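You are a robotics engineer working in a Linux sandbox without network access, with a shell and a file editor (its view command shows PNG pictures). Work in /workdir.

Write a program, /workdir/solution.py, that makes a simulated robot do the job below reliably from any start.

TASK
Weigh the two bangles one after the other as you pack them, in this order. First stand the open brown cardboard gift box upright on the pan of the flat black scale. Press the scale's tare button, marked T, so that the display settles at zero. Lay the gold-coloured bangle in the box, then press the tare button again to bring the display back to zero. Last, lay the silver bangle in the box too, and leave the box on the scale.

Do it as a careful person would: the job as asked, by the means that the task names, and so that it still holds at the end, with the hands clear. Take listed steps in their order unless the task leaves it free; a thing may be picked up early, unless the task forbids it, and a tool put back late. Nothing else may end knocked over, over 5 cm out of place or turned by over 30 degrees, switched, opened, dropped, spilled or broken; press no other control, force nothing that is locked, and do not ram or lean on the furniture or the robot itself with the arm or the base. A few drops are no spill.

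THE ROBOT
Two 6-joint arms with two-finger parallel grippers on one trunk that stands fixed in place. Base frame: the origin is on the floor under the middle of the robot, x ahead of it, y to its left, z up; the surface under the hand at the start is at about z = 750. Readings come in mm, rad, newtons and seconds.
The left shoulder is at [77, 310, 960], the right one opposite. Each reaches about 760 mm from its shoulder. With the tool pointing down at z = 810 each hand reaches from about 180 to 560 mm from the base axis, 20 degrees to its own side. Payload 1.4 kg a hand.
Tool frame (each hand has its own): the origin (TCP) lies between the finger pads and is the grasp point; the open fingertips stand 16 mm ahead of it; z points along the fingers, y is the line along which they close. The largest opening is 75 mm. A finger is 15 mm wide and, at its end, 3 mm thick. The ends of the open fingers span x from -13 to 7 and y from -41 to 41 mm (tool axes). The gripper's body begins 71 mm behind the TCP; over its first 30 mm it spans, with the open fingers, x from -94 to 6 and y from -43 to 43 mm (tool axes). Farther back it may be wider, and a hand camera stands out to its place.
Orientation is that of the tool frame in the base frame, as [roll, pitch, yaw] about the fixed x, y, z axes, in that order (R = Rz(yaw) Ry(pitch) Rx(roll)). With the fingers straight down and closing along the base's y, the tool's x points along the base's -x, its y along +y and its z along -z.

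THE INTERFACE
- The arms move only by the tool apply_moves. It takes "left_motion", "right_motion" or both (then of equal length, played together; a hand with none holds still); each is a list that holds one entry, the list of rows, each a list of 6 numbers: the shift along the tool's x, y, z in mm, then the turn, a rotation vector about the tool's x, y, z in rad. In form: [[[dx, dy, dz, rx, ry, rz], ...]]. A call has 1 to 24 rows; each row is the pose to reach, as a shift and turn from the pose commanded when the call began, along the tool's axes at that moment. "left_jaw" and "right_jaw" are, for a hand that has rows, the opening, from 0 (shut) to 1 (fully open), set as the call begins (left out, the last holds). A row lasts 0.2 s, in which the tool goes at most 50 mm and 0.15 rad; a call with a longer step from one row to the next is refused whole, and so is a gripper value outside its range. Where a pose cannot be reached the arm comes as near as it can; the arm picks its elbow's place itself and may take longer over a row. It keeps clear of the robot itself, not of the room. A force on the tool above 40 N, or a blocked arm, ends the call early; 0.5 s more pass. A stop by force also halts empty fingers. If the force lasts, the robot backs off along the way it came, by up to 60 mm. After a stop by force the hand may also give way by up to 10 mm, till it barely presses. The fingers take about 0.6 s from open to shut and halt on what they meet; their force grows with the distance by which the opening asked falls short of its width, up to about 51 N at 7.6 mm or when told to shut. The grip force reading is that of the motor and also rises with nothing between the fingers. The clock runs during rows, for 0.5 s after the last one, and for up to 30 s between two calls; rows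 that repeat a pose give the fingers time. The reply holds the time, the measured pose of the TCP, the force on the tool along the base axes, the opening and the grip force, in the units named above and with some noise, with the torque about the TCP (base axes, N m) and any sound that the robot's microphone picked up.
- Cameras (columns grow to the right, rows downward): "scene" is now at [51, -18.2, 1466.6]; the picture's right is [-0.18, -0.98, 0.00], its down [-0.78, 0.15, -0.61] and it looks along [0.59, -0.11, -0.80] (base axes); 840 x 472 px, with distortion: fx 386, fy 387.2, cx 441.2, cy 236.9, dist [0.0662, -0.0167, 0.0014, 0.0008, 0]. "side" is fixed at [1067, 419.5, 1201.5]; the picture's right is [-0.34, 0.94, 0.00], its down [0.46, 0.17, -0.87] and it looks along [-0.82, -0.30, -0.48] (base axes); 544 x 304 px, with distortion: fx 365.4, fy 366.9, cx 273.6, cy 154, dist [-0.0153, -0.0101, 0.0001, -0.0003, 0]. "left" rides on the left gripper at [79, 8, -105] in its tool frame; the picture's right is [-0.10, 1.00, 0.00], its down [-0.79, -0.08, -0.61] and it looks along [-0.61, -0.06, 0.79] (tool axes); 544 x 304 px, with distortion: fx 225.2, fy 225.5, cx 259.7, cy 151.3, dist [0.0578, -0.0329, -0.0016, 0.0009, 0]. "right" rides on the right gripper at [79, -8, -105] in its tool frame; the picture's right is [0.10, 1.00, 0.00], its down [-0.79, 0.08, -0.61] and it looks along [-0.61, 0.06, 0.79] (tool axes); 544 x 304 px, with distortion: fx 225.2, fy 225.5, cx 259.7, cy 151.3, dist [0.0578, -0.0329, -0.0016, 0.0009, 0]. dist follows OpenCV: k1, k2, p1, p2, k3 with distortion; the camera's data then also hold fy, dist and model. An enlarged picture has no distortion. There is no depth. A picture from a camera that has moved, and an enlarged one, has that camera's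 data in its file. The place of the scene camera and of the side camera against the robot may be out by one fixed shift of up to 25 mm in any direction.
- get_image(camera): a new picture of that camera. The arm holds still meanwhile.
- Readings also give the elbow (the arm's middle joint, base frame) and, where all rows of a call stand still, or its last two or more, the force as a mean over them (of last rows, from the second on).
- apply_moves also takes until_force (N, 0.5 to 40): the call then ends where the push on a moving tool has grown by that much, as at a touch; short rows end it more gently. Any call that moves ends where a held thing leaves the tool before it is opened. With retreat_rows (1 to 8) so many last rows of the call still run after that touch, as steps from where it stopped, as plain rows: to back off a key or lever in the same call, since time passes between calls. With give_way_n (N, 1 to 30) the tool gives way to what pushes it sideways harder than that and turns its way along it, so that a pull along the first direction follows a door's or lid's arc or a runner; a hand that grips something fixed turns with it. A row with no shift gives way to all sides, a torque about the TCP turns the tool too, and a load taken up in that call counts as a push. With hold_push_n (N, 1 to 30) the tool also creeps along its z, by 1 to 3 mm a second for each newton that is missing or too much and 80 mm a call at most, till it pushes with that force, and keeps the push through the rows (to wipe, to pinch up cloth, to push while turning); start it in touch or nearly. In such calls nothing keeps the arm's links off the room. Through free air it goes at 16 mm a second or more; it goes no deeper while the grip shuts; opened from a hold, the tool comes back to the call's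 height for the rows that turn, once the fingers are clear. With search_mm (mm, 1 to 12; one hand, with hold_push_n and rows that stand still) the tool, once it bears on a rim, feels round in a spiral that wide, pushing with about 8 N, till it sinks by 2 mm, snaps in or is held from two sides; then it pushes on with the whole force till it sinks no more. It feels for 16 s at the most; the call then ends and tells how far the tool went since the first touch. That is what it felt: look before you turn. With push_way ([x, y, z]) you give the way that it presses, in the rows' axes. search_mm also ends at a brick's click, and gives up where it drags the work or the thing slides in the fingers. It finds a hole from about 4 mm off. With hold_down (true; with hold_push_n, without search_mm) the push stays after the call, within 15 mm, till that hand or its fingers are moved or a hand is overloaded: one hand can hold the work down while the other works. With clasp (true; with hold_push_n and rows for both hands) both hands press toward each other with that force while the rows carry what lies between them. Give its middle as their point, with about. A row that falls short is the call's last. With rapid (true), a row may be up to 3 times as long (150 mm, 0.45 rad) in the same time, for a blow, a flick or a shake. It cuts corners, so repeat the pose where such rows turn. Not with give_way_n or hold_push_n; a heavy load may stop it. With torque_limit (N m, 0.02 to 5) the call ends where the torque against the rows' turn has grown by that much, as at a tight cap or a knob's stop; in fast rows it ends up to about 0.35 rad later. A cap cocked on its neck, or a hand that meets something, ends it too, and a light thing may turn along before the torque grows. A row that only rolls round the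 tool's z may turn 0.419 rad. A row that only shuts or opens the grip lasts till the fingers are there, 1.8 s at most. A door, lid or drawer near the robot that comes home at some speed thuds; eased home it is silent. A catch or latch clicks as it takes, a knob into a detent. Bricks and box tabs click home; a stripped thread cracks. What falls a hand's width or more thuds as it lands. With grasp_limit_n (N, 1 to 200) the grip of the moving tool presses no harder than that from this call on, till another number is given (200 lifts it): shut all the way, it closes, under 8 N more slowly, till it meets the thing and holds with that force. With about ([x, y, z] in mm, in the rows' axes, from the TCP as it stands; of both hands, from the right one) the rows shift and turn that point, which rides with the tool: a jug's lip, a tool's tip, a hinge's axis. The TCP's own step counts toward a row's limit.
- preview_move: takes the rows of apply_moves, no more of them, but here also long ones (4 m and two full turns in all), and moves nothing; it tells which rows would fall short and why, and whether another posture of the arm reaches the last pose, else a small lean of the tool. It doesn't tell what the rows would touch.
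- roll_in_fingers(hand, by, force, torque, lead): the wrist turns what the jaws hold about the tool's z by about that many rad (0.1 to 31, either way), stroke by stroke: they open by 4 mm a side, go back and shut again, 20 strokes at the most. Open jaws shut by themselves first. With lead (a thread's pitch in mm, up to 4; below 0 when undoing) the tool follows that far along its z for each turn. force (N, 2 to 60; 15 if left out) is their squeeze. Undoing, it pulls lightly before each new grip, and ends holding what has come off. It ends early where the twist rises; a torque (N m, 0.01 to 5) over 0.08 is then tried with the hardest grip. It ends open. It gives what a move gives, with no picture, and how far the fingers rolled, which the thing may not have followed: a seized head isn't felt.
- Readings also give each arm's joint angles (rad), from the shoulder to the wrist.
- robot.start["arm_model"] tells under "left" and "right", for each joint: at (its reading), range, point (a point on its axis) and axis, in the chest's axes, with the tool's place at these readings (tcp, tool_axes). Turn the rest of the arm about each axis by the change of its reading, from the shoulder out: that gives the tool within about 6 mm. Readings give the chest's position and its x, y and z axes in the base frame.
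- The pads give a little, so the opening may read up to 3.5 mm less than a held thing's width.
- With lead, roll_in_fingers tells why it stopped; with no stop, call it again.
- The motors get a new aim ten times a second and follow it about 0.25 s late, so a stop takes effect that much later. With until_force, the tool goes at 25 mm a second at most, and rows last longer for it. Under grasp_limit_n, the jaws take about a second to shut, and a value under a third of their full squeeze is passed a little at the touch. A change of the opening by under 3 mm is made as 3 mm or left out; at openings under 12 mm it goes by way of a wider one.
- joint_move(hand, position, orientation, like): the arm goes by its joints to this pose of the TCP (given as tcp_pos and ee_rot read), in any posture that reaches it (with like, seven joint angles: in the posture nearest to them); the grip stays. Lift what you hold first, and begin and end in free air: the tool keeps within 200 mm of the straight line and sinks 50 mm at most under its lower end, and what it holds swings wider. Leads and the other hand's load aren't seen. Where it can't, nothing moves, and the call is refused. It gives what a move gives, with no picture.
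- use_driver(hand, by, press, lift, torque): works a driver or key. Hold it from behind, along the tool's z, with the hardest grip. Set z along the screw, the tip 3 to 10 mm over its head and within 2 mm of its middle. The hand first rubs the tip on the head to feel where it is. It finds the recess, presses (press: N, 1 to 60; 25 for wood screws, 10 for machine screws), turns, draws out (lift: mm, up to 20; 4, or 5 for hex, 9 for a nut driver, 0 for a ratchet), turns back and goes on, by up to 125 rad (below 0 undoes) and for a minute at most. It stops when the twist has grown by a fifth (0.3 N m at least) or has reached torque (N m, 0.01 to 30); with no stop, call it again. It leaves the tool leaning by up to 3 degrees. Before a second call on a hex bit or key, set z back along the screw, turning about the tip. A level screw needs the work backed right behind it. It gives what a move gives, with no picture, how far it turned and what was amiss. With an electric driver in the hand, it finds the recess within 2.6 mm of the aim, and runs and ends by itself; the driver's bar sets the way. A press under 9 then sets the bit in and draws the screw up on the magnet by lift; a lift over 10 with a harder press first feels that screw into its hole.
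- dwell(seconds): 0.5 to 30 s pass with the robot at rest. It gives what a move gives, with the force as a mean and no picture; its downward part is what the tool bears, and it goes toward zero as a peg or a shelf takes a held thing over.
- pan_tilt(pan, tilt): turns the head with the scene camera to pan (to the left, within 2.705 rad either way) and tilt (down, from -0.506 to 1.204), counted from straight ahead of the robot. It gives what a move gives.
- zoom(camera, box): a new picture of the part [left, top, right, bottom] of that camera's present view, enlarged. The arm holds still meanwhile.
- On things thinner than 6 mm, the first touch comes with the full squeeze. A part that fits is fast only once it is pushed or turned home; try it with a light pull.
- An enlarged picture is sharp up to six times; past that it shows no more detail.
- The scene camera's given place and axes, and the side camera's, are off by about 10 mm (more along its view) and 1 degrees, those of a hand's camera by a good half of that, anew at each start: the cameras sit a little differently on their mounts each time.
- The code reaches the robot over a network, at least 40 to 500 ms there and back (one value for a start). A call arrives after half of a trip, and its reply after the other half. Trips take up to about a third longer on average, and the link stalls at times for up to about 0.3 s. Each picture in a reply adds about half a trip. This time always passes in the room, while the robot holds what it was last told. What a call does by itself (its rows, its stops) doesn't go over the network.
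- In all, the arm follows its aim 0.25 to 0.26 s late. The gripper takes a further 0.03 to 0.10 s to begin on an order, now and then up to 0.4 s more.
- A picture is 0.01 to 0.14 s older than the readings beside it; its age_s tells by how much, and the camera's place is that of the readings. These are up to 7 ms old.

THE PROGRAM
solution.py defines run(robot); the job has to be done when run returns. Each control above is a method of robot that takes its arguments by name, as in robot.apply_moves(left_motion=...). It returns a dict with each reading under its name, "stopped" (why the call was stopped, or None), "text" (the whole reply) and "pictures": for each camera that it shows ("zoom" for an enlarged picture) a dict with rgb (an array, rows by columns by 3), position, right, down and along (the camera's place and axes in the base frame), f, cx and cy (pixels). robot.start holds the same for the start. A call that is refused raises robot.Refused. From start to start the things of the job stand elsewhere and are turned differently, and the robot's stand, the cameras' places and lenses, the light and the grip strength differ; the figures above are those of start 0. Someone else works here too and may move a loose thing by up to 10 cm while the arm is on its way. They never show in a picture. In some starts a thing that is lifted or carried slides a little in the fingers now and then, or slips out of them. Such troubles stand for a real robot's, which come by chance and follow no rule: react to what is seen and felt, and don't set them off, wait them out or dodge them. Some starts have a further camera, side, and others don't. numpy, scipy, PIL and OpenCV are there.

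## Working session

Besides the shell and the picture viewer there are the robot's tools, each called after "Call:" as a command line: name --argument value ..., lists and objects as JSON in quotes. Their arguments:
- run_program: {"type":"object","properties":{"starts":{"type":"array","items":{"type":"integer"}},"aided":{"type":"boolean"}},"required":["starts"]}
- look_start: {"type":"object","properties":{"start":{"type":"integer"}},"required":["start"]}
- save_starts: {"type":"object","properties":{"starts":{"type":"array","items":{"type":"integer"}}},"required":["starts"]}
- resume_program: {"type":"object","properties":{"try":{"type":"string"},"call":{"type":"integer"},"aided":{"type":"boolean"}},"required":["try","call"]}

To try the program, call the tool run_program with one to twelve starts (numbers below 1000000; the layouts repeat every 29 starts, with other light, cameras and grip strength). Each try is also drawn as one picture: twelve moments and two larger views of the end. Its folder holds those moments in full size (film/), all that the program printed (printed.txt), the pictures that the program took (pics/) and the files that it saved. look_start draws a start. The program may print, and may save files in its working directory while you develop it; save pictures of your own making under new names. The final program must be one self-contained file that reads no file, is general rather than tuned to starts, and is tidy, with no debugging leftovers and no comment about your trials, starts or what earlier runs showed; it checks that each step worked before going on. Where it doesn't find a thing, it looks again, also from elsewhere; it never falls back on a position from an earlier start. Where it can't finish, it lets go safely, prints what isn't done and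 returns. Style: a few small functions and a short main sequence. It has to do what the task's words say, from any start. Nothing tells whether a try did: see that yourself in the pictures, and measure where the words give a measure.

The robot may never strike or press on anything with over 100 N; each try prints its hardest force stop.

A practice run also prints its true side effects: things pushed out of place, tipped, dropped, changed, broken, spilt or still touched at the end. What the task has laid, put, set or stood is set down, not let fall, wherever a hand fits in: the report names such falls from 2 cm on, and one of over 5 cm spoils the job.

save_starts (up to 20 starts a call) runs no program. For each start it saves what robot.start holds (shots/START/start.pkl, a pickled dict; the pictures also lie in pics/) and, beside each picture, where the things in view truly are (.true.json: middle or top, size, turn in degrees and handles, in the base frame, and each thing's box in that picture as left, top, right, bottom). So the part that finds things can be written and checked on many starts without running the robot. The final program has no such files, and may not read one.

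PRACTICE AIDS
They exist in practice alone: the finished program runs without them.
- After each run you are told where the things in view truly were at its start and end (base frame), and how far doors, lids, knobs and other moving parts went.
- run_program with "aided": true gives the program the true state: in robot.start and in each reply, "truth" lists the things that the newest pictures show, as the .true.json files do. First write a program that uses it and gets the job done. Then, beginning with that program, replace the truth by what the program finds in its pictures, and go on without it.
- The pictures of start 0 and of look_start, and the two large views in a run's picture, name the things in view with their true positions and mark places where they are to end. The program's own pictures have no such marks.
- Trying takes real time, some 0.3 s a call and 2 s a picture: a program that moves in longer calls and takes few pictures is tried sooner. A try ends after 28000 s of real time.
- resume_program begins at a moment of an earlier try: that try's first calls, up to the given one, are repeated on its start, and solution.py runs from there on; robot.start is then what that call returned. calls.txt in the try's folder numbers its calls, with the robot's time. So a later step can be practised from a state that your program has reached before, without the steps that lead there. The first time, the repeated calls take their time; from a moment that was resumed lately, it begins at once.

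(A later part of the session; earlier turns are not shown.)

```bash
cd /workdir && ls && wc -l src/*.py && cat build.sh && cat src/10_geom.py src/20_vision.py
```

```text
__pycache__
base.py
boxset.pkl
boxset.py
build.sh
dat.py
debug.py
dev.py
e1.py
e2.py
e3.py
e4.py
ed.py
fits.pkl
hm.py
ims.pkl
kin.py
mkscale.py
mkset.py
mont.py
o0.txt
o1.txt
o_after.txt
o_before.txt
pics
runs
scaleset.pkl
sh.py
sh2.py
shots
solution.py
src
src_v1
start0
t1.py
t10.py
t11.py
t12.py
t13.py
t14.py
t2.py
t20.py
t21.py
t22.py
t23.py
t24.py
t25.py
t26.py
t27.py
t28.py
t3.py
t4.py
t5.py
t6.py
t7.py
t8.py
t9.py
tab.py
v
   86 src/10_geom.py
  277 src/20_vision.py
  300 src/30_arm.py
  117 src/40_plan.py
  231 src/50_job.py
 1011 total
#!/bin/sh
cd /workdir; if [ "$1" = final ]; then cat src/[0-9]*.py > solution.py; else cat src/[0-9]*.py debug.py > solution.py; fi; python3 -m py_compile solution.py && wc -l solution.py
"""Weigh two bangles into a gift box on a kitchen scale, taring after the box and after the first bangle.

Things are found by fitting their outlines to pictures: roughly with the head camera, then closely
with the camera of the hand that works, relative to that hand's own fingertips.
"""
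from collections import namedtuple

import cv2
import numpy as np
from scipy.ndimage import gaussian_filter1d, maximum_filter
from scipy.spatial.transform import Rotation

X, Y, Z = np.eye(3)
DOWN = np.diag([-1.0, 1.0, -1.0])

# Sizes in mm. Each thing's own frame lies in the middle of its underside, the scale's on its top.
TABLE_Z, SCALE_HEIGHT = 750.0, 18.0
BOX_HALF, BOX_HEIGHT, BOX_WALL = 45.0, 28.0, 1.5
RING_RADIUS, RING_TUBE = 33.1, 2.5
PAN = np.array([0.0, 18.0, 0.0])
DISPLAY = np.array([0.0, -85.0, 0.2])
BUTTON = np.array([55.0, -85.0, 3.0])
TIP = np.array([1.0, 0.0, 16.0])
FULL_OPENING = 75.0


class Trouble(Exception):
    """A step of the job could not be done."""


def rot(vector):
    return cv2.Rodrigues(np.asarray(vector, float))[0]


def rotvec(matrix):
    return Rotation.from_matrix(matrix).as_rotvec()


def unit(v):
    return v / np.maximum(np.linalg.norm(v, axis=-1, keepdims=True), 1e-9)


def flat(v):
    return v * [1, 1, 0]


def heading(v):
    return np.arctan2(v[1], v[0])


def levelling(up):
    """The least turn that brings the direction `up` to the vertical."""
    return rot(unit(np.cross(up, Z)) * np.arccos(np.clip(up[2], -1, 1)))


class Pose(namedtuple("Pose", "p R")):
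    """A place and an orientation. `a @ b` chains poses, `a(points)` maps points out of a's frame."""

    def __call__(self, points):
        return np.asarray(points, float) @ self.R.T + self.p

    def __matmul__(self, other):
        return Pose(self(other.p), self.R @ other.R)

    def inverse(self):
        return Pose(-self.R.T @ self.p, self.R.T)

    def moved(self, shift):
        return Pose(self.p + shift, self.R)

    def turned(self, turn, about):
        return Pose(about + turn @ (self.p - about), turn @ self.R)

    def tilt(self):
        return np.arccos(np.clip(abs(self.R[2, 2]), 0, 1))


def upright(place, yaw=0.0):
    return Pose(np.asarray(place, float), rot(yaw * Z))


def disc(centre, radius):
    """Eight points on a level circle."""
    return np.array([centre + rot(k * np.pi / 4 * Z) @ X * radius for k in range(8)])


# ---------------------------------------------------------------- outlines of the things

def polyline(corners, spacing, weight=1.0, sense=1):
    """Rows (point, tangent, weight, sense) along an edge that is brighter on its right (1), left (-1) or either (0)."""
    corners, rows = np.asarray(corners, float), []
    for a, b in zip(corners, corners[1:]):
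        n = max(1, int(np.linalg.norm(b - a) / spacing))
        rows += [np.r_[a + (b - a) * (k + 0.5) / n, unit(b - a), weight, sense] for k in range(n)]
    return np.array(rows)


def rectangle(half_x, half_y):
    return np.array([[half_x, -half_y, 0], [half_x, half_y, 0], [-half_x, half_y, 0],
                     [-half_x, -half_y, 0], [half_x, -half_y, 0]])


def box_outline(eye):
    """Three edges of each wall: the top and the foot of the face that is seen from `eye`, and the rim's other edge."""
    inner, edges = BOX_HALF - BOX_WALL, [[], [], []]
    for out in (X, Y, -X, -Y):
        outside = eye @ out > BOX_HALF
        ends = np.outer([1, -1] if outside else [-1, 1], np.cross(Z, out) * (inner - 3))
        face, back = (BOX_HALF, inner) if outside else (inner, BOX_HALF)
        foot = polyline(ends + out * face, 5, 0.5, 0 if outside else -1)
        if not outside:
            foot[:, 2] = BOX_WALL
            through = foot[:, :3] + (eye - foot[:, :3]) * (BOX_HEIGHT - BOX_WALL) / (eye[2] - BOX_WALL)
            foot[:, 6] *= np.abs(through[:, :2]).max(axis=1) < inner - 2
        edges[0].append(polyline(ends + out * face + BOX_HEIGHT * Z, 5))
        edges[1].append(polyline(ends + out * back + BOX_HEIGHT * Z, 5, 0.5, -1))
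        edges[2].append(foot)
    return np.vstack(sum(edges, []))


def scale_outline(eye):
    """The rounded plate, the display and the stem and bar of the T."""
    arc = np.linspace(0, np.pi / 2, 4)
    corners = [np.array([sx * 66.5, 1.3 + sy * 91.7, 0]) + rot((a + k * np.pi / 2) * Z) @ X * 18.1
               for k, (sx, sy) in enumerate([(1, 1), (-1, 1), (-1, -1), (1, -1)]) for a in arc]
    plate = polyline(corners + corners[:1], 9)
    facing = np.sum(np.cross(plate[:, 3:6], Z) * (eye - plate[:, :3]), axis=1) > 0
    plate[:, 2] = np.where(facing, -4, -1.4)
    plate[facing, 6] = 0.2
    letter = [[[-1.2, -4, 0], [-1.2, 2, 0]], [[1.5, 2, 0], [1.5, -4, 0]], [[-3.5, 5, 0], [3.5, 5, 0]]]
    return np.vstack([plate, polyline(DISPLAY + rectangle(30.5, 12.5)[::-1], 4)]
                     + [polyline(BUTTON + stroke, 1.9, 2.0) for stroke in letter])


def ring_outline(eye):
    """The middle line of a bangle's tube."""
    a = np.linspace(0, 2 * np.pi, 61)
    return polyline(np.c_[RING_RADIUS * np.cos(a), RING_RADIUS * np.sin(a), np.full(61, RING_TUBE)], 10)


def finger_outline(eye):
    """The edges round the tips of the open fingers, in the tool's frame, as the hand's camera sees them."""
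    edge = np.array([[-24, 0.5, -6], [-4.7, 0.3, 16], [7, 0.3, 16], [7, 2.9, 16], [7, 6.4, -4]])
    edge += Y * FULL_OPENING / 2
    return np.vstack([polyline(edge[::-1], 1.2), polyline(edge * [1, -1, 1], 1.2)])


def finger_solids(opening):
    """Convex pieces that enclose the fingers and the gripper's body with a little to spare, in the tool's frame."""
    cuts = [[[x, y, z] for x in (back, 8) for y in (-1, thick)]
            for z, back, thick in ((17, -6, 4), (-18, -37, 11), (-70, -95, 31))]
    pieces = [np.array(a + b) + Y * opening / 2 for a, b in zip(cuts, cuts[1:])]
    body = np.array([[x, y, z] for x in (-95, 8) for y in (-45, 45) for z in (-68, -90)])
    return pieces + [piece * [1, -1, 1] for piece in pieces] + [body]


def held_solids(kind, pose):
    """Convex pieces that enclose the box or a bangle."""
    if kind is BOX:
        return [pose(np.vstack([rectangle(48, 48) + z * Z for z in (-2, BOX_HEIGHT + 2)]))]
    piece = np.array([[RING_RADIUS + x, y, z] for x in (-3.5, 3) for y in (-7, 7) for z in (0, 2 * RING_TUBE)])
    return [(pose @ upright(0 * Z, k * np.pi / 8))(piece) for k in range(16)]


# tint: weights of log red, green and blue in which the thing stands out; tube: half width of a ridge, 0 for edges;
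# level: height of its main outline; half: half its length and width; size: a radius that holds it;
# turns: the yaws at which it looks different; contrast: the least step in the tint that counts.
Kind = namedtuple("Kind", "name outline tint tube level half size turns contrast")
GREY = (0.4, 0.4, 0.2)
BOX = Kind("box", box_outline, GREY, 0, BOX_HEIGHT, (45, 45), 70, np.radians(np.arange(0, 90, 6)), 0.10)
SCALE = Kind("scale", scale_outline, GREY, 0, 0, (85, 110), 140, np.radians(np.arange(0, 360, 5)), 0.15)
GOLD = Kind("gold bangle", ring_outline, (0.6, 0, -1.0), RING_TUBE, RING_TUBE, (36, 36), 45, [0.0], 0.12)
SILVER = Kind("silver bangle", ring_outline, (-0.8, 0, 1.0), RING_TUBE, RING_TUBE, (36, 36), 45, [0.0], 0.10)
FINGERS = Kind("fingers", finger_outline, GREY, 0, 0, (13, 41), 50, [0.0], 0.12)


# ---------------------------------------------------------------- pictures

def sample(image, at, outside=np.nan):
    at = at.astype(np.float32)
    return cv2.remap(image, at[..., 0], at[..., 1], cv2.INTER_LINEAR,
                     borderMode=cv2.BORDER_CONSTANT, borderValue=(outside,) * 3)


def camera_pose(picture):
    axes = np.c_[picture["right"], picture["down"], picture["along"]]
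    return Pose(np.array(picture["position"], float), Rotation.from_matrix(axes).as_matrix())


class View:
    """An undistorted picture with its camera. What the fingers hide is blanked to NaN."""

    def __init__(self, picture, camera=None):
        self.camera = camera or camera_pose(picture)
        self.f, self.centre = picture["f"], np.array([picture["cx"], picture["cy"]])
        self.logs = np.log(cv2.GaussianBlur(picture["rgb"].astype(np.float32), (0, 0), 0.6) + 8)

    def project(self, points):
        q = self.camera.inverse()(points)
        return self.f * q[..., :2] / np.maximum(q[..., 2:], 1) + self.centre

    def blank(self, solid):
        mask = np.zeros(self.logs.shape[:2], np.uint8)
        cv2.fillConvexPoly(mask, cv2.convexHull(self.project(solid).astype(np.int32)), 1)
        self.logs[mask > 0] = np.nan

    def channel(self, tint):
        return self.logs @ np.array(tint, np.float32)

    def plan(self, tint, frame, half_x, half_y, step):
        """The x-y plane of `frame` as seen square on, with x along the columns and y along the rows."""
        x, y = np.meshgrid(np.arange(-half_x, half_x + step / 2, step), np.arange(-half_y, half_y + step / 2, step))
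        at = self.project(frame(np.dstack([x, y, 0 * x])))
        pixels = step * self.f / np.linalg.norm(frame.p - self.camera.p)
        image = self.channel(tint)
        return sample(cv2.GaussianBlur(image, (0, 0), 0.35 * pixels) if pixels > 1.5 else image, at)


# ---------------------------------------------------------------- finding things

Fit = namedtuple("Fit", "pose match seen")


def edge_offsets(view, image, kind, pose, reach):
    """How far the picture's edges lie beside the outline at `pose`, looking `reach` mm to either side."""
    rows = kind.outline(pose.inverse()(view.camera.p))
    points, tangents = pose(rows[:, :3]), rows[:, 3:6] @ pose.R.T
    at = view.project(points)
    across = unit(view.project(points + 0.1 * tangents) - at)[:, ::-1] * [-1, 1]
    mm = view.camera.inverse()(points)[:, 2] / view.f
    step = 0.25
    offsets = np.arange(-reach - 6, reach + 6 + step / 2, step)
    lines = at[:, None] + across[:, None] * (offsets / mm[:, None])[..., None]
    beside = across[:, None, ::-1] * [1, -1] * (0.8 / mm)[:, None, None]
    profile = (sample(image, lines - beside) + sample(image, lines) + sample(image, lines + beside)) / 3
    blur = max(0.3, reach / 10, 0.5 * np.median(mm), 0.4 * kind.tube)
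    gap = int(round(1.5 * (kind.tube or blur) / step))
    if kind.tube:
        ground = np.median(np.nan_to_num(profile, nan=np.nanmedian(image[::8, ::8])), axis=1, keepdims=True)
        profile = 3 * kind.contrast * np.tanh(np.maximum(profile - ground, -kind.contrast) / (3 * kind.contrast))
    profile = gaussian_filter1d(profile, blur / step, axis=1, truncate=2)
    before, after = np.roll(profile, gap, axis=1), np.roll(profile, -gap, axis=1)
    response = profile - np.maximum(before, after) if kind.tube else after - before
    seen = np.isfinite(response[:, len(offsets) // 2])
    response = np.nan_to_num(np.where(rows[:, 7:], response * rows[:, 7:], np.abs(response)))
    peaks = (response >= np.roll(response, 1, axis=1)) & (response >= np.roll(response, -1, axis=1))
    votes = response
    if kind is BOX:
        shading = np.minimum(np.roll(response, 3 * gap, axis=1), np.roll(response, -3 * gap, axis=1))
        response = np.maximum(response - np.maximum(shading, 0), 0)
        votes = np.tanh(response / (2 * kind.contrast))
        together = maximum_filter(votes * (rows[:, 6:7] > 0), (1, 5)).reshape(3, -1, len(offsets)).mean(axis=0)
        votes = votes * np.tile(together, (3, 1)) ** 2
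    best = np.argmax(peaks * (np.abs(offsets) <= reach) * votes * np.exp(-0.7 * (offsets / reach) ** 2), axis=1)
    strength = response[np.arange(len(best)), best] * (np.abs(offsets[best]) <= reach)
    return points, across, mm, offsets[best], np.clip(strength / kind.contrast, 0, 1.5) * seen, rows[:, 6], seen


def refine(view, kind, start, reaches=(8, 8, 5, 5, 3, 3, 2, 1.5, 1.5), slack=(30, 30, 15, 0.08, 0.08, 0.3), pivot=0 * Z):
    """Fits the outline to the picture; `slack` is how far its `pivot` may well be shifted, and it turned about that."""
    image, pose = view.channel(kind.tint), start
    prior = np.diag(1 / np.array(slack, float))
    for reach in reaches:
        points, across, mm, offset, strength, weight, seen = edge_offsets(view, image, kind, pose, reach)
        rays = view.camera.inverse()(points)
        normal = np.c_[across, -np.sum(across * rays[:, :2], axis=1) / rays[:, 2]] @ view.camera.R.T
        slope = np.c_[normal, np.cross(points - pose(pivot), normal)]
        drift = np.r_[start(pivot) - pose(pivot), rotvec(start.R @ pose.R.T)]
        change = np.zeros(6)
        for scatter in (0.6 * reach, 0.35 * reach, 0.25 * reach, 0.2 * reach):
            w = np.sqrt(weight * strength) / (1 + ((offset - slope @ change) / scatter) ** 2) / (2 * scatter)
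            change = np.linalg.lstsq(np.r_[slope * w[:, None], prior], np.r_[offset * w, prior @ drift], rcond=None)[0]
        pose = pose.turned(rot(change[3:]), pose(pivot)).moved(change[:3])
    hit = np.minimum(strength, 1) * (np.abs(offset - slope @ change) < np.maximum(0.8, 0.7 * mm))
    weight = weight ** 2 if kind is BOX else weight
    return Fit(pose, (hit @ weight) / max(seen @ weight, 1e-6), (seen @ weight) / min(weight.sum(), 80))


def candidates(view, kind, around, radius, turns, count):
    """The likeliest level poses within `radius` of a place, by sliding the outline over a plan at that height."""
    step = 2.0 if kind is not SCALE else 3.0
    margin, half = int(kind.size / step) + 1, int(radius / step)
    extent = (margin + half) * step
    plan = cv2.GaussianBlur(view.plan(kind.tint, upright(around + kind.level * Z), extent, extent, step), (5, 5), 0.7)
    maps = []
    for a in np.arange(16) * np.pi / 8:
        cells = np.round((2.6 if kind.tube else 1.3) * np.array([np.sin(a), np.cos(a)])).astype(int)
        ahead, behind = np.roll(plan, -cells, axis=(0, 1)), np.roll(plan, cells, axis=(0, 1))
        value = plan - np.maximum(ahead, behind) if kind.tube else ahead - behind
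        value = np.abs(value) if kind is BOX else value
        maps.append(np.nan_to_num(np.tanh(value / (2.5 * kind.contrast)), nan=0.15))
    rows = kind.outline(1e4 * Z)
    rows = rows[(np.abs(rows[:, 2] - kind.level) < 2) & (rows[:, 7] > 0)]
    best, yaws = np.full((2 * half + 1,) * 2, -np.inf), np.zeros((2 * half + 1,) * 2)
    for yaw in turns:
        cells = np.round(upright(0 * Z, yaw)(rows[:, :3])[:, :2] / step).astype(int) + margin
        ways = np.round((np.arctan2(-rows[:, 3], rows[:, 4]) + yaw) * 8 / np.pi).astype(int) % 16
        score = sum(maps[k][y:y + 2 * half + 1, x:x + 2 * half + 1] for (x, y), k in zip(cells, ways))
        yaws[score > best] = yaw
        best = np.maximum(best, score)
    peaks = sorted(np.argwhere(best == maximum_filter(best, 7)), key=lambda cell: -best[tuple(cell)])
    return [upright(around + step * np.array([x - half, y - half, 0]), yaws[y, x]) for y, x in peaks[:count]]


def merit(fit):
    return fit.match * min(1, 0.4 + fit.seen)


def believable(fit):
    return merit(fit) > 0.62 and fit.seen > 0.25


def looks_brown(view, box):
    """Whether what shows through the box's opening has the colour of cardboard."""
    points = box(np.vstack([disc(BOX_HEIGHT * Z, radius) for radius in (12, 25, 36)]))
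    logs = sample(view.logs, view.project(points)[None])[0]
    logs = logs[np.isfinite(logs[:, 0])]
    return len(logs) > 0 and np.median(-np.diff(logs), axis=0).min() > 0.09


def find(view, kind, expected, radius, rise=11):
    """The best fit of a thing within `radius` of where it is expected, and about `rise` of that height.

    The expected pose is tried first, then the likeliest places round it, then shifts of the best fit so far.
    """
    def fitted(start):
        fit = refine(view, kind, start)
        doubt = max(0, abs(fit.pose.p[2] - expected.p[2]) - rise) / 40 + max(0, fit.pose.tilt() - 0.5)
        return fit._replace(match=fit.match - doubt - (kind is BOX and not looks_brown(view, fit.pose)))

    def rank(fit):
        return merit(fit) - (kind is SCALE) * 0.6 * fit.pose.tilt()

    best = fitted(expected)
    if merit(best) < 0.93:
        turns = heading(expected.R[:, 0]) + np.radians([-8, -4, 0, 4, 8]) if kind is SCALE else kind.turns
        best = max([best] + [fitted(start) for up in np.arange(1 - rise, rise, 10)
                             for start in candidates(view, kind, expected.p + up * Z, radius, turns, 4)], key=rank)
    for _ in range(2):
        if best.match < 0.93:
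            start = upright(flat(best.pose.p) + expected.p[2] * Z, heading(best.pose.R[:, 0]))
            nearby = [best.pose, start] + [start.moved(shift) for shift in disc(0 * Z, 11) @ start.R.T]
            best = max([best] + [fitted(start) for start in nearby], key=rank)
    return best


def shows_zero(view, scale):
    """Whether the display reads nought: True, False, or None if it can't be read."""
    plan = view.plan(GREY, scale @ upright(DISPLAY), 28, 11, 0.25)[::-1]
    if not np.isfinite(plan).all():
        return None
    ink = cv2.morphologyEx(plan, cv2.MORPH_BLACKHAT, np.ones((21, 21)))
    ink = ink / np.maximum(cv2.dilate(ink, np.ones((89, 41))), 0.3)
    outlines, links = cv2.findContours((ink > 0.5).astype(np.uint8), cv2.RETR_CCOMP, cv2.CHAIN_APPROX_SIMPLE)
    boxes = [cv2.boundingRect(outline) for outline in outlines]
    glyphs = sorted((box[0], k) for k, box in enumerate(boxes) if links[0, k, 3] < 0 and box[3] > 30)
    if len(glyphs) < 2:
        return None
    first = glyphs[0][1]
    holes = [box[3] for k, box in enumerate(boxes) if links[0, k, 3] == first]
    return len(glyphs) == 2 and max(holes, default=0) > 0.55 * boxes[first][3]
```

```bash
cd /workdir && cat src/30_arm.py src/40_plan.py
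```

```text
# ---------------------------------------------------------------- arms and cameras

JOINTS = [0, 1, 3, 4, 5, 6]
HAND_HULL = np.array([[x, y, z] for x in (-94, 6) for y in (-46, 46) for z in (-71, -110)]
                     + [[x, y, z] for x in (62, 100) for y in (-25, 25) for z in (-88, -128)], float)
SHELF_FRONT, SHELF_TOP = 165.0, 915.0


def pointing(facing, pitch=0.0, roll=0.0):
    """Fingers down with the camera looking along `facing`; pitch leans them that way, roll toward the tool's y."""
    return rot(facing * Z) @ rot(roll * X) @ rot(-pitch * Y) @ DOWN


def enlarged(robot, name, picture, camera, points):
    """An enlarged picture of the part of a camera's view that holds these points."""
    q = camera.inverse()(points)
    at = picture["f"] * q[:, :2] / np.maximum(q[:, 2:], 20) + [picture["cx"], picture["cy"]]
    frame = np.array(picture["rgb"].shape[1::-1], float)
    low, high = np.clip(at.min(axis=0), 0, frame), np.clip(at.max(axis=0), 0, frame)
    size = frame * np.clip(np.max((high - low) / frame), 1 / 6, 1)
    corner = np.clip((low + high - size) / 2, 0, frame - size)
    return robot.zoom(camera=name, box=[int(v) for v in np.r_[corner, corner + size]])["pictures"]["zoom"]


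def backed(tool, distance):
    return tool @ upright(-distance * Z)


def between(start, goal, stride, turning):
    """Poses on the straight way to the goal, at most `stride` mm and `turning` rad apart."""
    turn = rotvec(goal.R @ start.R.T)
    n = int(max(np.linalg.norm(goal.p - start.p) / stride, np.linalg.norm(turn) / turning)) + 1
    return [Pose(start.p + (goal.p - start.p) * k / n, rot(turn * k / n) @ start.R) for k in range(1, n + 1)]


def apart(a, b):
    """How far two poses are from each other, in mm; a degree counts as one."""
    return max(np.linalg.norm(a.p - b.p), np.degrees(np.linalg.norm(rotvec(a.R.T @ b.R))))


class Hand:
    """One arm with its gripper and camera.

    `lean` is the turn from the orientation that is read to the true one, as last seen against something level.
    `misses` lists the ways in which it has failed at the present step, so that others get their turn.
    """

    def __init__(self, robot, side):
        self.robot, self.side = robot, side
        model, chest = robot.start["arm_model"][side], np.array(robot.start["chest position"])
        self.zero, self.limits = np.array(model["at"])[JOINTS], np.array(model["range"])[JOINTS]
        self.points, self.axes = np.array(model["point"])[JOINTS] + chest, unit(np.array(model["axis"])[JOINTS])
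        self.home = Pose(model["tcp"] + chest, Rotation.from_matrix(np.transpose(model["tool_axes"])).as_matrix())
        self.base, self.lean = flat(self.points[0]), np.eye(3)
        self.note(robot.start)
        self.command = self.read
        self.picture = robot.start["pictures"][side]
        self.mount = self.pose.inverse() @ camera_pose(self.picture)
        self.calibrated, self.misses = False, []

    def note(self, reply):
        self.read = Pose(np.array(reply[self.side + "_tcp_pos"]),
                         Rotation.from_euler("xyz", reply[self.side + "_ee_rot"]).as_matrix())
        self.joints = np.array(reply[self.side + "_joint angles"])[JOINTS]
        self.opening, self.stopped = reply[self.side + "_width"], reply["stopped"]
        self.reach = np.linalg.norm(flat(self.read.p - self.base))
        self.clicked = "click" in str(reply.get("heard"))

    @property
    def pose(self):
        return Pose(self.read.p, self.lean @ self.read.R)

    def forward(self, q):
        """Tool places, orientations and Jacobians for rows of joint angles."""
        R, t, axes, points = np.tile(np.eye(3), (len(q), 1, 1)), np.zeros((len(q), 3)), [], []
        for axis, point, angle in zip(self.axes, self.points, (q - self.zero).T):
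            axes.append(R @ axis)
            points.append(R @ point + t)
            R = R @ Rotation.from_rotvec(np.outer(angle, axis)).as_matrix()
            t = points[-1] - R @ point
        p, axes = R @ self.home.p + t, np.stack(axes, axis=1)
        swing = np.cross(axes, p[:, None] - np.stack(points, axis=1))
        return p, R @ self.home.R, np.concatenate([swing, 200 * axes], axis=2)

    def solve(self, poses):
        """Joint angles that come nearest to these poses, and by how many mm they miss."""
        p, R = np.array([pose.p for pose in poses]), self.lean.T @ np.array([pose.R for pose in poses])
        bearing = np.arctan2(*(p - self.base).T[1::-1])
        twist = (bearing - np.arctan2(R[:, 1, 1], R[:, 0, 1]) + 1.5 * np.pi) % (2 * np.pi) - np.pi
        q = np.tile([0, 0.7, 1.3, 0.9, np.pi / 2, 0], (len(p), 1))
        q[:, 0], q[:, 5] = bearing * self.axes[0, 2], twist * self.axes[0, 2]
        for _ in range(25):
            q = np.clip(q, self.limits[:, 0] + 0.03, self.limits[:, 1] - 0.03)
            q[:, 2] = np.maximum(q[:, 2], 0.45)
            at, turned, slopes = self.forward(q)
            miss = np.c_[p - at, 200 * rotvec(R @ turned.transpose(0, 2, 1))]
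            change = np.linalg.solve(slopes @ slopes.transpose(0, 2, 1) + 30 * np.eye(6), slopes @ miss[..., None])[..., 0]
            solved, q = q, q + change / np.maximum(1, np.abs(change).max(axis=1, keepdims=True) / 0.4)
        return solved, np.linalg.norm(miss, axis=1)

    def strain(self, poses):
        """A cost for each pose: 0 if easy, more near the arm's limits, infinite if out of reach or in the way."""
        q, miss = self.solve(poses)
        room = np.minimum(q - self.limits[:, 0], self.limits[:, 1] - q)[:, [0, 1, 3, 4, 5]].min(axis=1)
        hull = np.array([pose(HAND_HULL) for pose in poses])
        shelf = np.maximum(hull[..., 0] - SHELF_FRONT, hull[..., 2] - SHELF_TOP).min(axis=1)
        table = hull[..., 2].min(axis=1) - TABLE_Z - SCALE_HEIGHT
        cost = (np.interp(q[:, 2], [0.45, 0.7, 0.85], [40, 6, 0]) + 60 * np.maximum(0, 0.25 - room)
                + 0.5 * np.maximum(0, 40 - shelf) + np.maximum(0, 20 - table))
        return np.where((miss < 1) & (room > 0.1) & (shelf > 0) & (table > -12), cost, np.inf)

    def within_reach(self, poses):
        """The poses, drawn in toward the shoulder where they lie a little too far out, and their joint angles."""
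        for _ in range(15):
            q, miss = self.solve(poses)
            if miss.max() < 1:
                return poses, q
            poses = [pose.moved(4 * far * unit(flat(self.base - pose.p))) for pose, far in zip(poses, miss >= 1)]
        raise Trouble(f"the {self.side} arm can't reach that far")

    def commands(self, poses, q):
        """What to command for the tool to come to these poses: each joint is led by the play that friction gives it."""
        slopes, band = self.forward(q)[2], np.radians([0.2, self.reach / 540, 0.48, 0.3, 0.3, 0.25])
        gap = np.r_[self.command.p - self.read.p, 200 * rotvec(self.command.R @ self.read.R.T)]
        lead, commands = np.clip(np.linalg.lstsq(slopes[0].T, gap, rcond=None)[0], -band, band), []
        for pose, change, slope in zip(poses, np.diff(q, axis=0), slopes[1:]):
            lead = np.clip(lead + 10 * change, -band, band)
            shift, turn = np.split(lead @ slope, 2)
            commands.append(Pose(pose.p + shift, rot(turn / 200) @ self.lean.T @ pose.R))
        return commands

    def play(self, poses, opening=None, free=False, **options):
        """Runs through the poses, a row each. What a `free` move misses its end by is allowed for from then on."""
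        (_, *poses), q = self.within_reach([self.pose] + poses)
        commands, last = [], self.command
        for command in self.commands(poses, q):
            commands += between(last, command, 45, 0.14)
            last = command
        if opening is not None:
            options[self.side + "_jaw"] = opening / FULL_OPENING
        while commands:
            part, commands = commands[:24], commands[24:]
            rows = [np.r_[step.p, rotvec(step.R)].tolist() for step in (self.command.inverse() @ pose for pose in part)]
            self.note(self.robot.apply_moves(**{self.side + "_motion": [rows]}, **options))
            self.command = self.read if self.stopped else part[-1]
            if self.stopped:
                raise Trouble(f"the {self.side} arm was stopped: {self.stopped}")
        if free:
            astray = apart(self.pose, poses[-1]) > 12
            self.command = self.read if astray else self.command.moved(0.4 * (self.pose.p - poses[-1].p))

    def go(self, goal, stride=20.0):
        """A straight move with `stride` mm to a row."""
        self.play(between(self.pose, goal, stride, 0.08))

    def touch_down(self, goal, push=3.0):
        """Lowers the tool through the goal, from 8 mm above it step by step, till it presses with about `push` N
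        or something clicks. Returns how far above the goal that was."""
        give = 2.5 + push * (self.reach / 370) ** 2
        for height in np.arange(8, -give - 25, -5):
            before = self.pose
            self.go(goal.moved(height * Z), stride=8)
            held_up = self.pose.p[2] - goal.p[2] - height
            if self.clicked or (held_up > give and before.p[2] - self.pose.p[2] < 2.5):
                break
        return self.pose.p[2] - goal.p[2]

    def grip(self, opening, rows=3, **options):
        self.play([self.pose] * rows, opening, **options)

    def release(self, opening):
        """Opens the fingers and draws them straight back."""
        self.grip(max(opening, self.opening), rows=5)
        self.go(backed(self.pose, 45), stride=8)
        self.go(backed(self.pose, 35))

    def route(self, goal):
        """Poses along the way that the joints take to the goal, with the height changing evenly."""
        share = np.linspace(0, 1, 200)
        p, R, _ = self.forward(self.joints + np.outer(share, self.within_reach([goal])[1][0] - self.joints))
        p += np.outer(1 - share, self.read.p - p[0])
        p[:, 2] = np.linspace(p[0, 2], p[-1, 2], len(p))
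        return [Pose(place, self.lean @ turned) for place, turned in zip(p, R)]

    def follow(self, route, stride=35.0, **options):
        """Plays a finely drawn route in rows of about `stride` mm, easing in and out."""
        length = np.cumsum([0] + [max(np.linalg.norm(b.p - a.p), 380 * np.linalg.norm(rotvec(a.R.T @ b.R)))
                                  for a, b in zip(route, route[1:])])
        n = int(1.2 * length[-1] / stride) + 1
        share = np.arange(1, n + 1) / n
        marks = (share - 0.2 * np.sin(2 * np.pi * share) / (2 * np.pi)) * length[-1]
        self.play([route[k] for k in np.minimum(np.searchsorted(length, marks), len(route) - 1)], free=True, **options)

    def travel(self, goal, **options):
        """Takes the empty hand to a pose, well above the things on the way."""
        route = self.route(goal)
        places = np.array([pose.p for pose in route])
        away = np.minimum(*(np.linalg.norm(flat(places - end), axis=1) for end in places[[0, -1]]))
        lift = np.clip(TABLE_Z + 130 - places[:, 2], 0, 0.7 * away)
        self.follow([pose.moved(up * Z) for pose, up in zip(route, lift)], **options)

    def rise(self, height):
        if height - self.pose.p[2] > 3:
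            self.go(self.pose.moved((height - self.pose.p[2]) * Z), stride=12)

    def park(self):
        """Folds the arm away to its own side, out of the head camera's view."""
        bearing = 1.7 * np.sign(self.base[1])
        goal = Pose(self.base + rot(bearing * Z) @ X * 380 + (TABLE_Z + 250) * Z, pointing(bearing, 0.2))
        if np.linalg.norm(goal.p - self.pose.p) > 30:
            self.rise(TABLE_Z + 100)
            self.travel(goal, opening=FULL_OPENING)

    def calibrate(self):
        """Finds where the camera really sits on the hand, from a picture of the open fingertips."""
        if self.calibrated:
            return
        rows = finger_outline(None)
        around = np.vstack([rows[:, :3] + 14 * way for way in (X, -X, Y, -Y)])
        view = View(enlarged(self.robot, self.side, self.picture, self.mount, around), self.mount)
        fit = max((refine(view, FINGERS, upright(depth * self.mount.R[:, 2]), (10, 10, 8, 5, 5, 3, 3, 2, 1.5, 1, 1),
                          (4, 4, 6, 0.01, 0.01, 0.01)) for depth in (0, -12, 12)), key=merit)
        if fit.match > 0.8:
            self.mount, self.calibrated = fit.pose.inverse() @ self.mount, True

    def view(self, points):
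        camera = self.pose @ self.mount
        view = View(enlarged(self.robot, self.side, self.picture, camera, points), camera)
        for solid in finger_solids(self.opening):
            view.blank(self.pose(solid))
        return view

    def level(self, pose):
        """Takes a thing that was just seen to be level, and corrects `lean` by it."""
        turn = levelling(pose.R[:, 2])
        if np.linalg.norm(rotvec(turn @ self.lean)) > 0.14:
            return pose
        self.lean = turn @ self.lean
        return pose.turned(turn, self.pose.p)

    def see(self, kind, expected, radius=50, hidden=()):
        """The pose of a thing within `radius` of where it is expected, or None."""
        view = self.view(disc(expected.p + kind.level * Z, kind.size + radius))
        for solid in hidden:
            view.blank(solid)
        fit = find(view, kind, expected, radius)
        return self.level(fit.pose) if believable(fit) else None


class Head:
    """The scene camera, levelled and set to the table's height whenever it sees the scale well."""

    def __init__(self, robot):
        self.robot, self.picture = robot, robot.start["pictures"]["scene"]
        self.lean, self.shift, self.aim = np.eye(3), np.zeros(3), None

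    def turn(self, pan, tilt):
        if self.aim != (pan, tilt):
            self.robot.pan_tilt(pan=float(pan), tilt=float(tilt))
            self.aim = (pan, tilt)
        height, width = self.picture["rgb"].shape[:2]
        picture = self.robot.zoom(camera="scene", box=[0, 0, width, height])["pictures"]["zoom"]
        self.read = camera_pose(picture)
        return View(picture, self.camera)

    @property
    def camera(self):
        return Pose(self.read.p + self.shift, self.read.R @ self.lean)

    def view(self, points):
        return View(enlarged(self.robot, "scene", self.picture, self.camera, points), self.camera)

    def level(self, scale):
        turn = levelling(scale.R[:, 2])
        scale = scale.turned(turn, self.camera.p)
        shift = (TABLE_Z + SCALE_HEIGHT - scale.p[2]) * Z
        self.lean, self.shift = self.read.R.T @ turn @ self.camera.R, self.shift + shift
        return scale.moved(shift)

    def see(self, kind, expected, radius):
        """The pose of a thing within `radius` of where it is expected, or None."""
        view = self.view(disc(expected.p + kind.level * Z, kind.size + radius))
        fit = find(view, kind, expected, radius, rise=11 if self.shift.any() else 41)
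        if kind is SCALE and fit.match > 0.85:
            return self.level(fit.pose)
        return fit.pose if believable(fit) else None

    def search(self, kind, heights):
        """Looks over the table for a thing, turning the head to other sides if need be."""
        for aim in ((0.2, 0.95), (0.8, 1.05), (-0.5, 1.05)):
            view = self.turn(*aim)
            leads = [(merit(refine(view, kind, start)), start) for z in heights
                     for start in candidates(view, kind, np.array([480.0, 150.0, z]), 620, kind.turns, 8)]
            for promise, start in sorted(leads, key=lambda lead: -lead[0])[:6]:
                pose = self.see(kind, start, 40 if kind is SCALE else 25) if promise > 0.25 else None
                if pose is not None:
                    return pose
        raise Trouble(f"the {kind.name} is nowhere to be seen")


# ---------------------------------------------------------------- grasps and where to set things down

# side: the thing's middle lies toward the tool's +y (1) or -y (-1); pitch: the fingers' lean along the wall they pinch.
Hold = namedtuple("Hold", "side pitch")
BOX_HOLDS = [Hold(side, np.radians(pitch)) for side in (1, -1) for pitch in range(0, 40, 5)]
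RING_HOLDS = [Hold(1, 0), Hold(-1, 0)]
PINCH_OPENING = 24.0

# A pose for the tool with its cost, and the pose of the thing that it takes or sets down there.
Option = namedtuple("Option", "cost tool thing")


def pinch(kind, hold, facing=0.0, roll=0.0):
    """The tool's pose in a thing's frame when the fingers straddle its wall; a roll leans them toward its middle."""
    R = pointing(0, hold.pitch, hold.side * roll)
    if kind is BOX:
        low = (PINCH_OPENING / 2 + 3) * np.sin(roll) + 6 * np.sin(hold.pitch)
        tip = np.array([0, -hold.side * (BOX_HALF - BOX_WALL / 2 - 8 * np.tan(roll)), low + max(3, 8 - 12 * roll)])
    else:
        tip = np.array([0, -hold.side * RING_RADIUS, 0])
    return upright(0 * Z, facing) @ Pose(tip - R @ TIP, R)


def tipped(thing, grasp, degrees):
    """The tool's pose that brings what it holds to `thing`, but with the far side still raised by so many degrees."""
    tool = thing @ grasp
    return tool.turned(rot(np.cross(unit(flat(thing.p - tool(TIP))), Z) * np.radians(degrees)), tool(TIP))


def cheapest(hand, options, turning=0.0):
    """The best option with the arm's strain added, and `turning` for each degree that the hand would have to turn."""
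    turns = rotvec(np.array([option.tool.R for option in options]) @ hand.pose.R.T)
    costs = (hand.strain([option.tool for option in options]) + [option.cost for option in options]
             + turning * np.degrees(np.linalg.norm(turns, axis=1)))
    return options[np.argmin(costs)]._replace(cost=costs.min())


def choose(hand, options, firmness=0):
    """The best option from where the hand is; the firmer, the more it keeps to the hand's present turn."""
    option = cheapest(hand, options, turning=0.1 + firmness)
    if option.cost == np.inf:
        raise Trouble(f"it is out of the {hand.side} arm's reach")
    return option


def box_picks(box, hold):
    return [Option(0.3 * degrees + 3 * (degrees > 0), box @ pinch(BOX, hold, wall * np.pi / 2, np.radians(degrees)), box)
            for wall in range(4) for degrees in range(0, 55, 5)]


def box_settings(scale, grasp, packer):
    """Ways to stand the box on the pan; they favour a corner toward the arm that is to pack it."""
    toward = flat(packer.base - scale(PAN))
    stretch = np.clip((np.linalg.norm(toward) - 480) / 60, 0, 1)
    options = []
    for yaw in np.radians(np.arange(0, 360, 7.5)):
        box = upright(scale(PAN) + 6 * stretch * unit(toward), yaw)
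        skew = np.degrees(abs((yaw - heading(toward)) % (np.pi / 2) - np.pi / 4))
        options += [Option(0.3 * stretch * skew + 0.8 * degrees, tipped(box, grasp, degrees), box)
                    for degrees in (0, 5, 10, 15)]
    return options


def gap(points, kind, pose):
    """How far the nearest of these points is from a thing, or well above it."""
    at = pose.inverse()(points)
    beside = (np.abs(at[:, :2]) - kind.half).max(axis=1)
    return np.maximum(beside, 3 * (at[:, 2] - kind.level)).min()


def ring_picks(ring, hold, others):
    """Ways round a bangle; they favour its lowest part, and room for the fingers from the `others`, each (kind, pose)."""
    options = []
    for facing in np.radians(np.arange(0, 360, 10)):
        tool = upright(ring.p) @ pinch(GOLD, hold, facing)
        spoke = tool(TIP) - ring.p
        sloping = RING_RADIUS * unit(spoke - (spoke @ ring.R[:, 2]) / ring.R[2, 2] * Z)
        tool = tool.moved(sloping - spoke)
        finger = tool([[x, -hold.side * 18, z] for x, z in ((7, 16), (-5, 16), (-18, 0), (-45, -25))])
        room = min([gap(finger, kind, pose) for kind, pose in others] + [40])
        raised = sloping[2] + RING_RADIUS * np.sin(ring.tilt())
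        options.append(Option(0.5 * (40 - max(room, 0)) + max(0, raised - 5), tool, ring))
    return options


def ring_settings(box, grasp):
    """Ways to lay a bangle in the box; it lies a little off the middle, to leave room for the outer finger."""
    options = []
    for yaw in np.radians(np.arange(0, 360, 10)):
        for degrees in range(0, 21, 4):
            ring = upright(BOX_WALL * Z, yaw)
            finger = tipped(ring, grasp, degrees)([[x, y, -10] for x in (7, -28) for y in (-10, 10)])
            both = np.vstack([finger, disc(ring.p, RING_RADIUS + RING_TUBE)])[:, :2]
            shift = np.clip(-(both.min(axis=0) + both.max(axis=0)) / 2, -4, 4)
            ring = box @ ring.moved(np.r_[shift, 0])
            options.append(Option(1.5 * (np.ptp(both, axis=0).max() - 78) + 0.4 * degrees, tipped(ring, grasp, degrees), ring))
    return options


def presses(scale):
    """Ways to set the shut fingertips on the tare button."""
    leans = [(0, 0)] + [lean for degrees in (10, 20) for lean in ((degrees, 0), (0, degrees), (0, -degrees))]
    return [Option(pitch + abs(roll), Pose(scale(BUTTON) - R @ TIP, R), scale)
            for facing in range(0, 360, 15) for pitch, roll in leans for R in [pointing(*np.radians([facing, pitch, roll]))]]


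def plan_transfer(hands, kind, picks, settings):
    """The hand and hold for which both the pick and the setting down are easiest."""
    plans = [(cheapest(hand, picks(hold)).cost + cheapest(hand, settings(pinch(kind, hold))).cost + 8 * hold.pitch
              + 6 * len(hand.misses) + 5 * hand.misses.count(hold), hand, hold)
             for hand in hands for hold in (BOX_HOLDS if kind is BOX else RING_HOLDS)]
    cost, hand, hold = min(plans, key=lambda plan: plan[0])
    if cost == np.inf:
        raise Trouble(f"the {kind.name} is out of reach")
    return hand, hold
```

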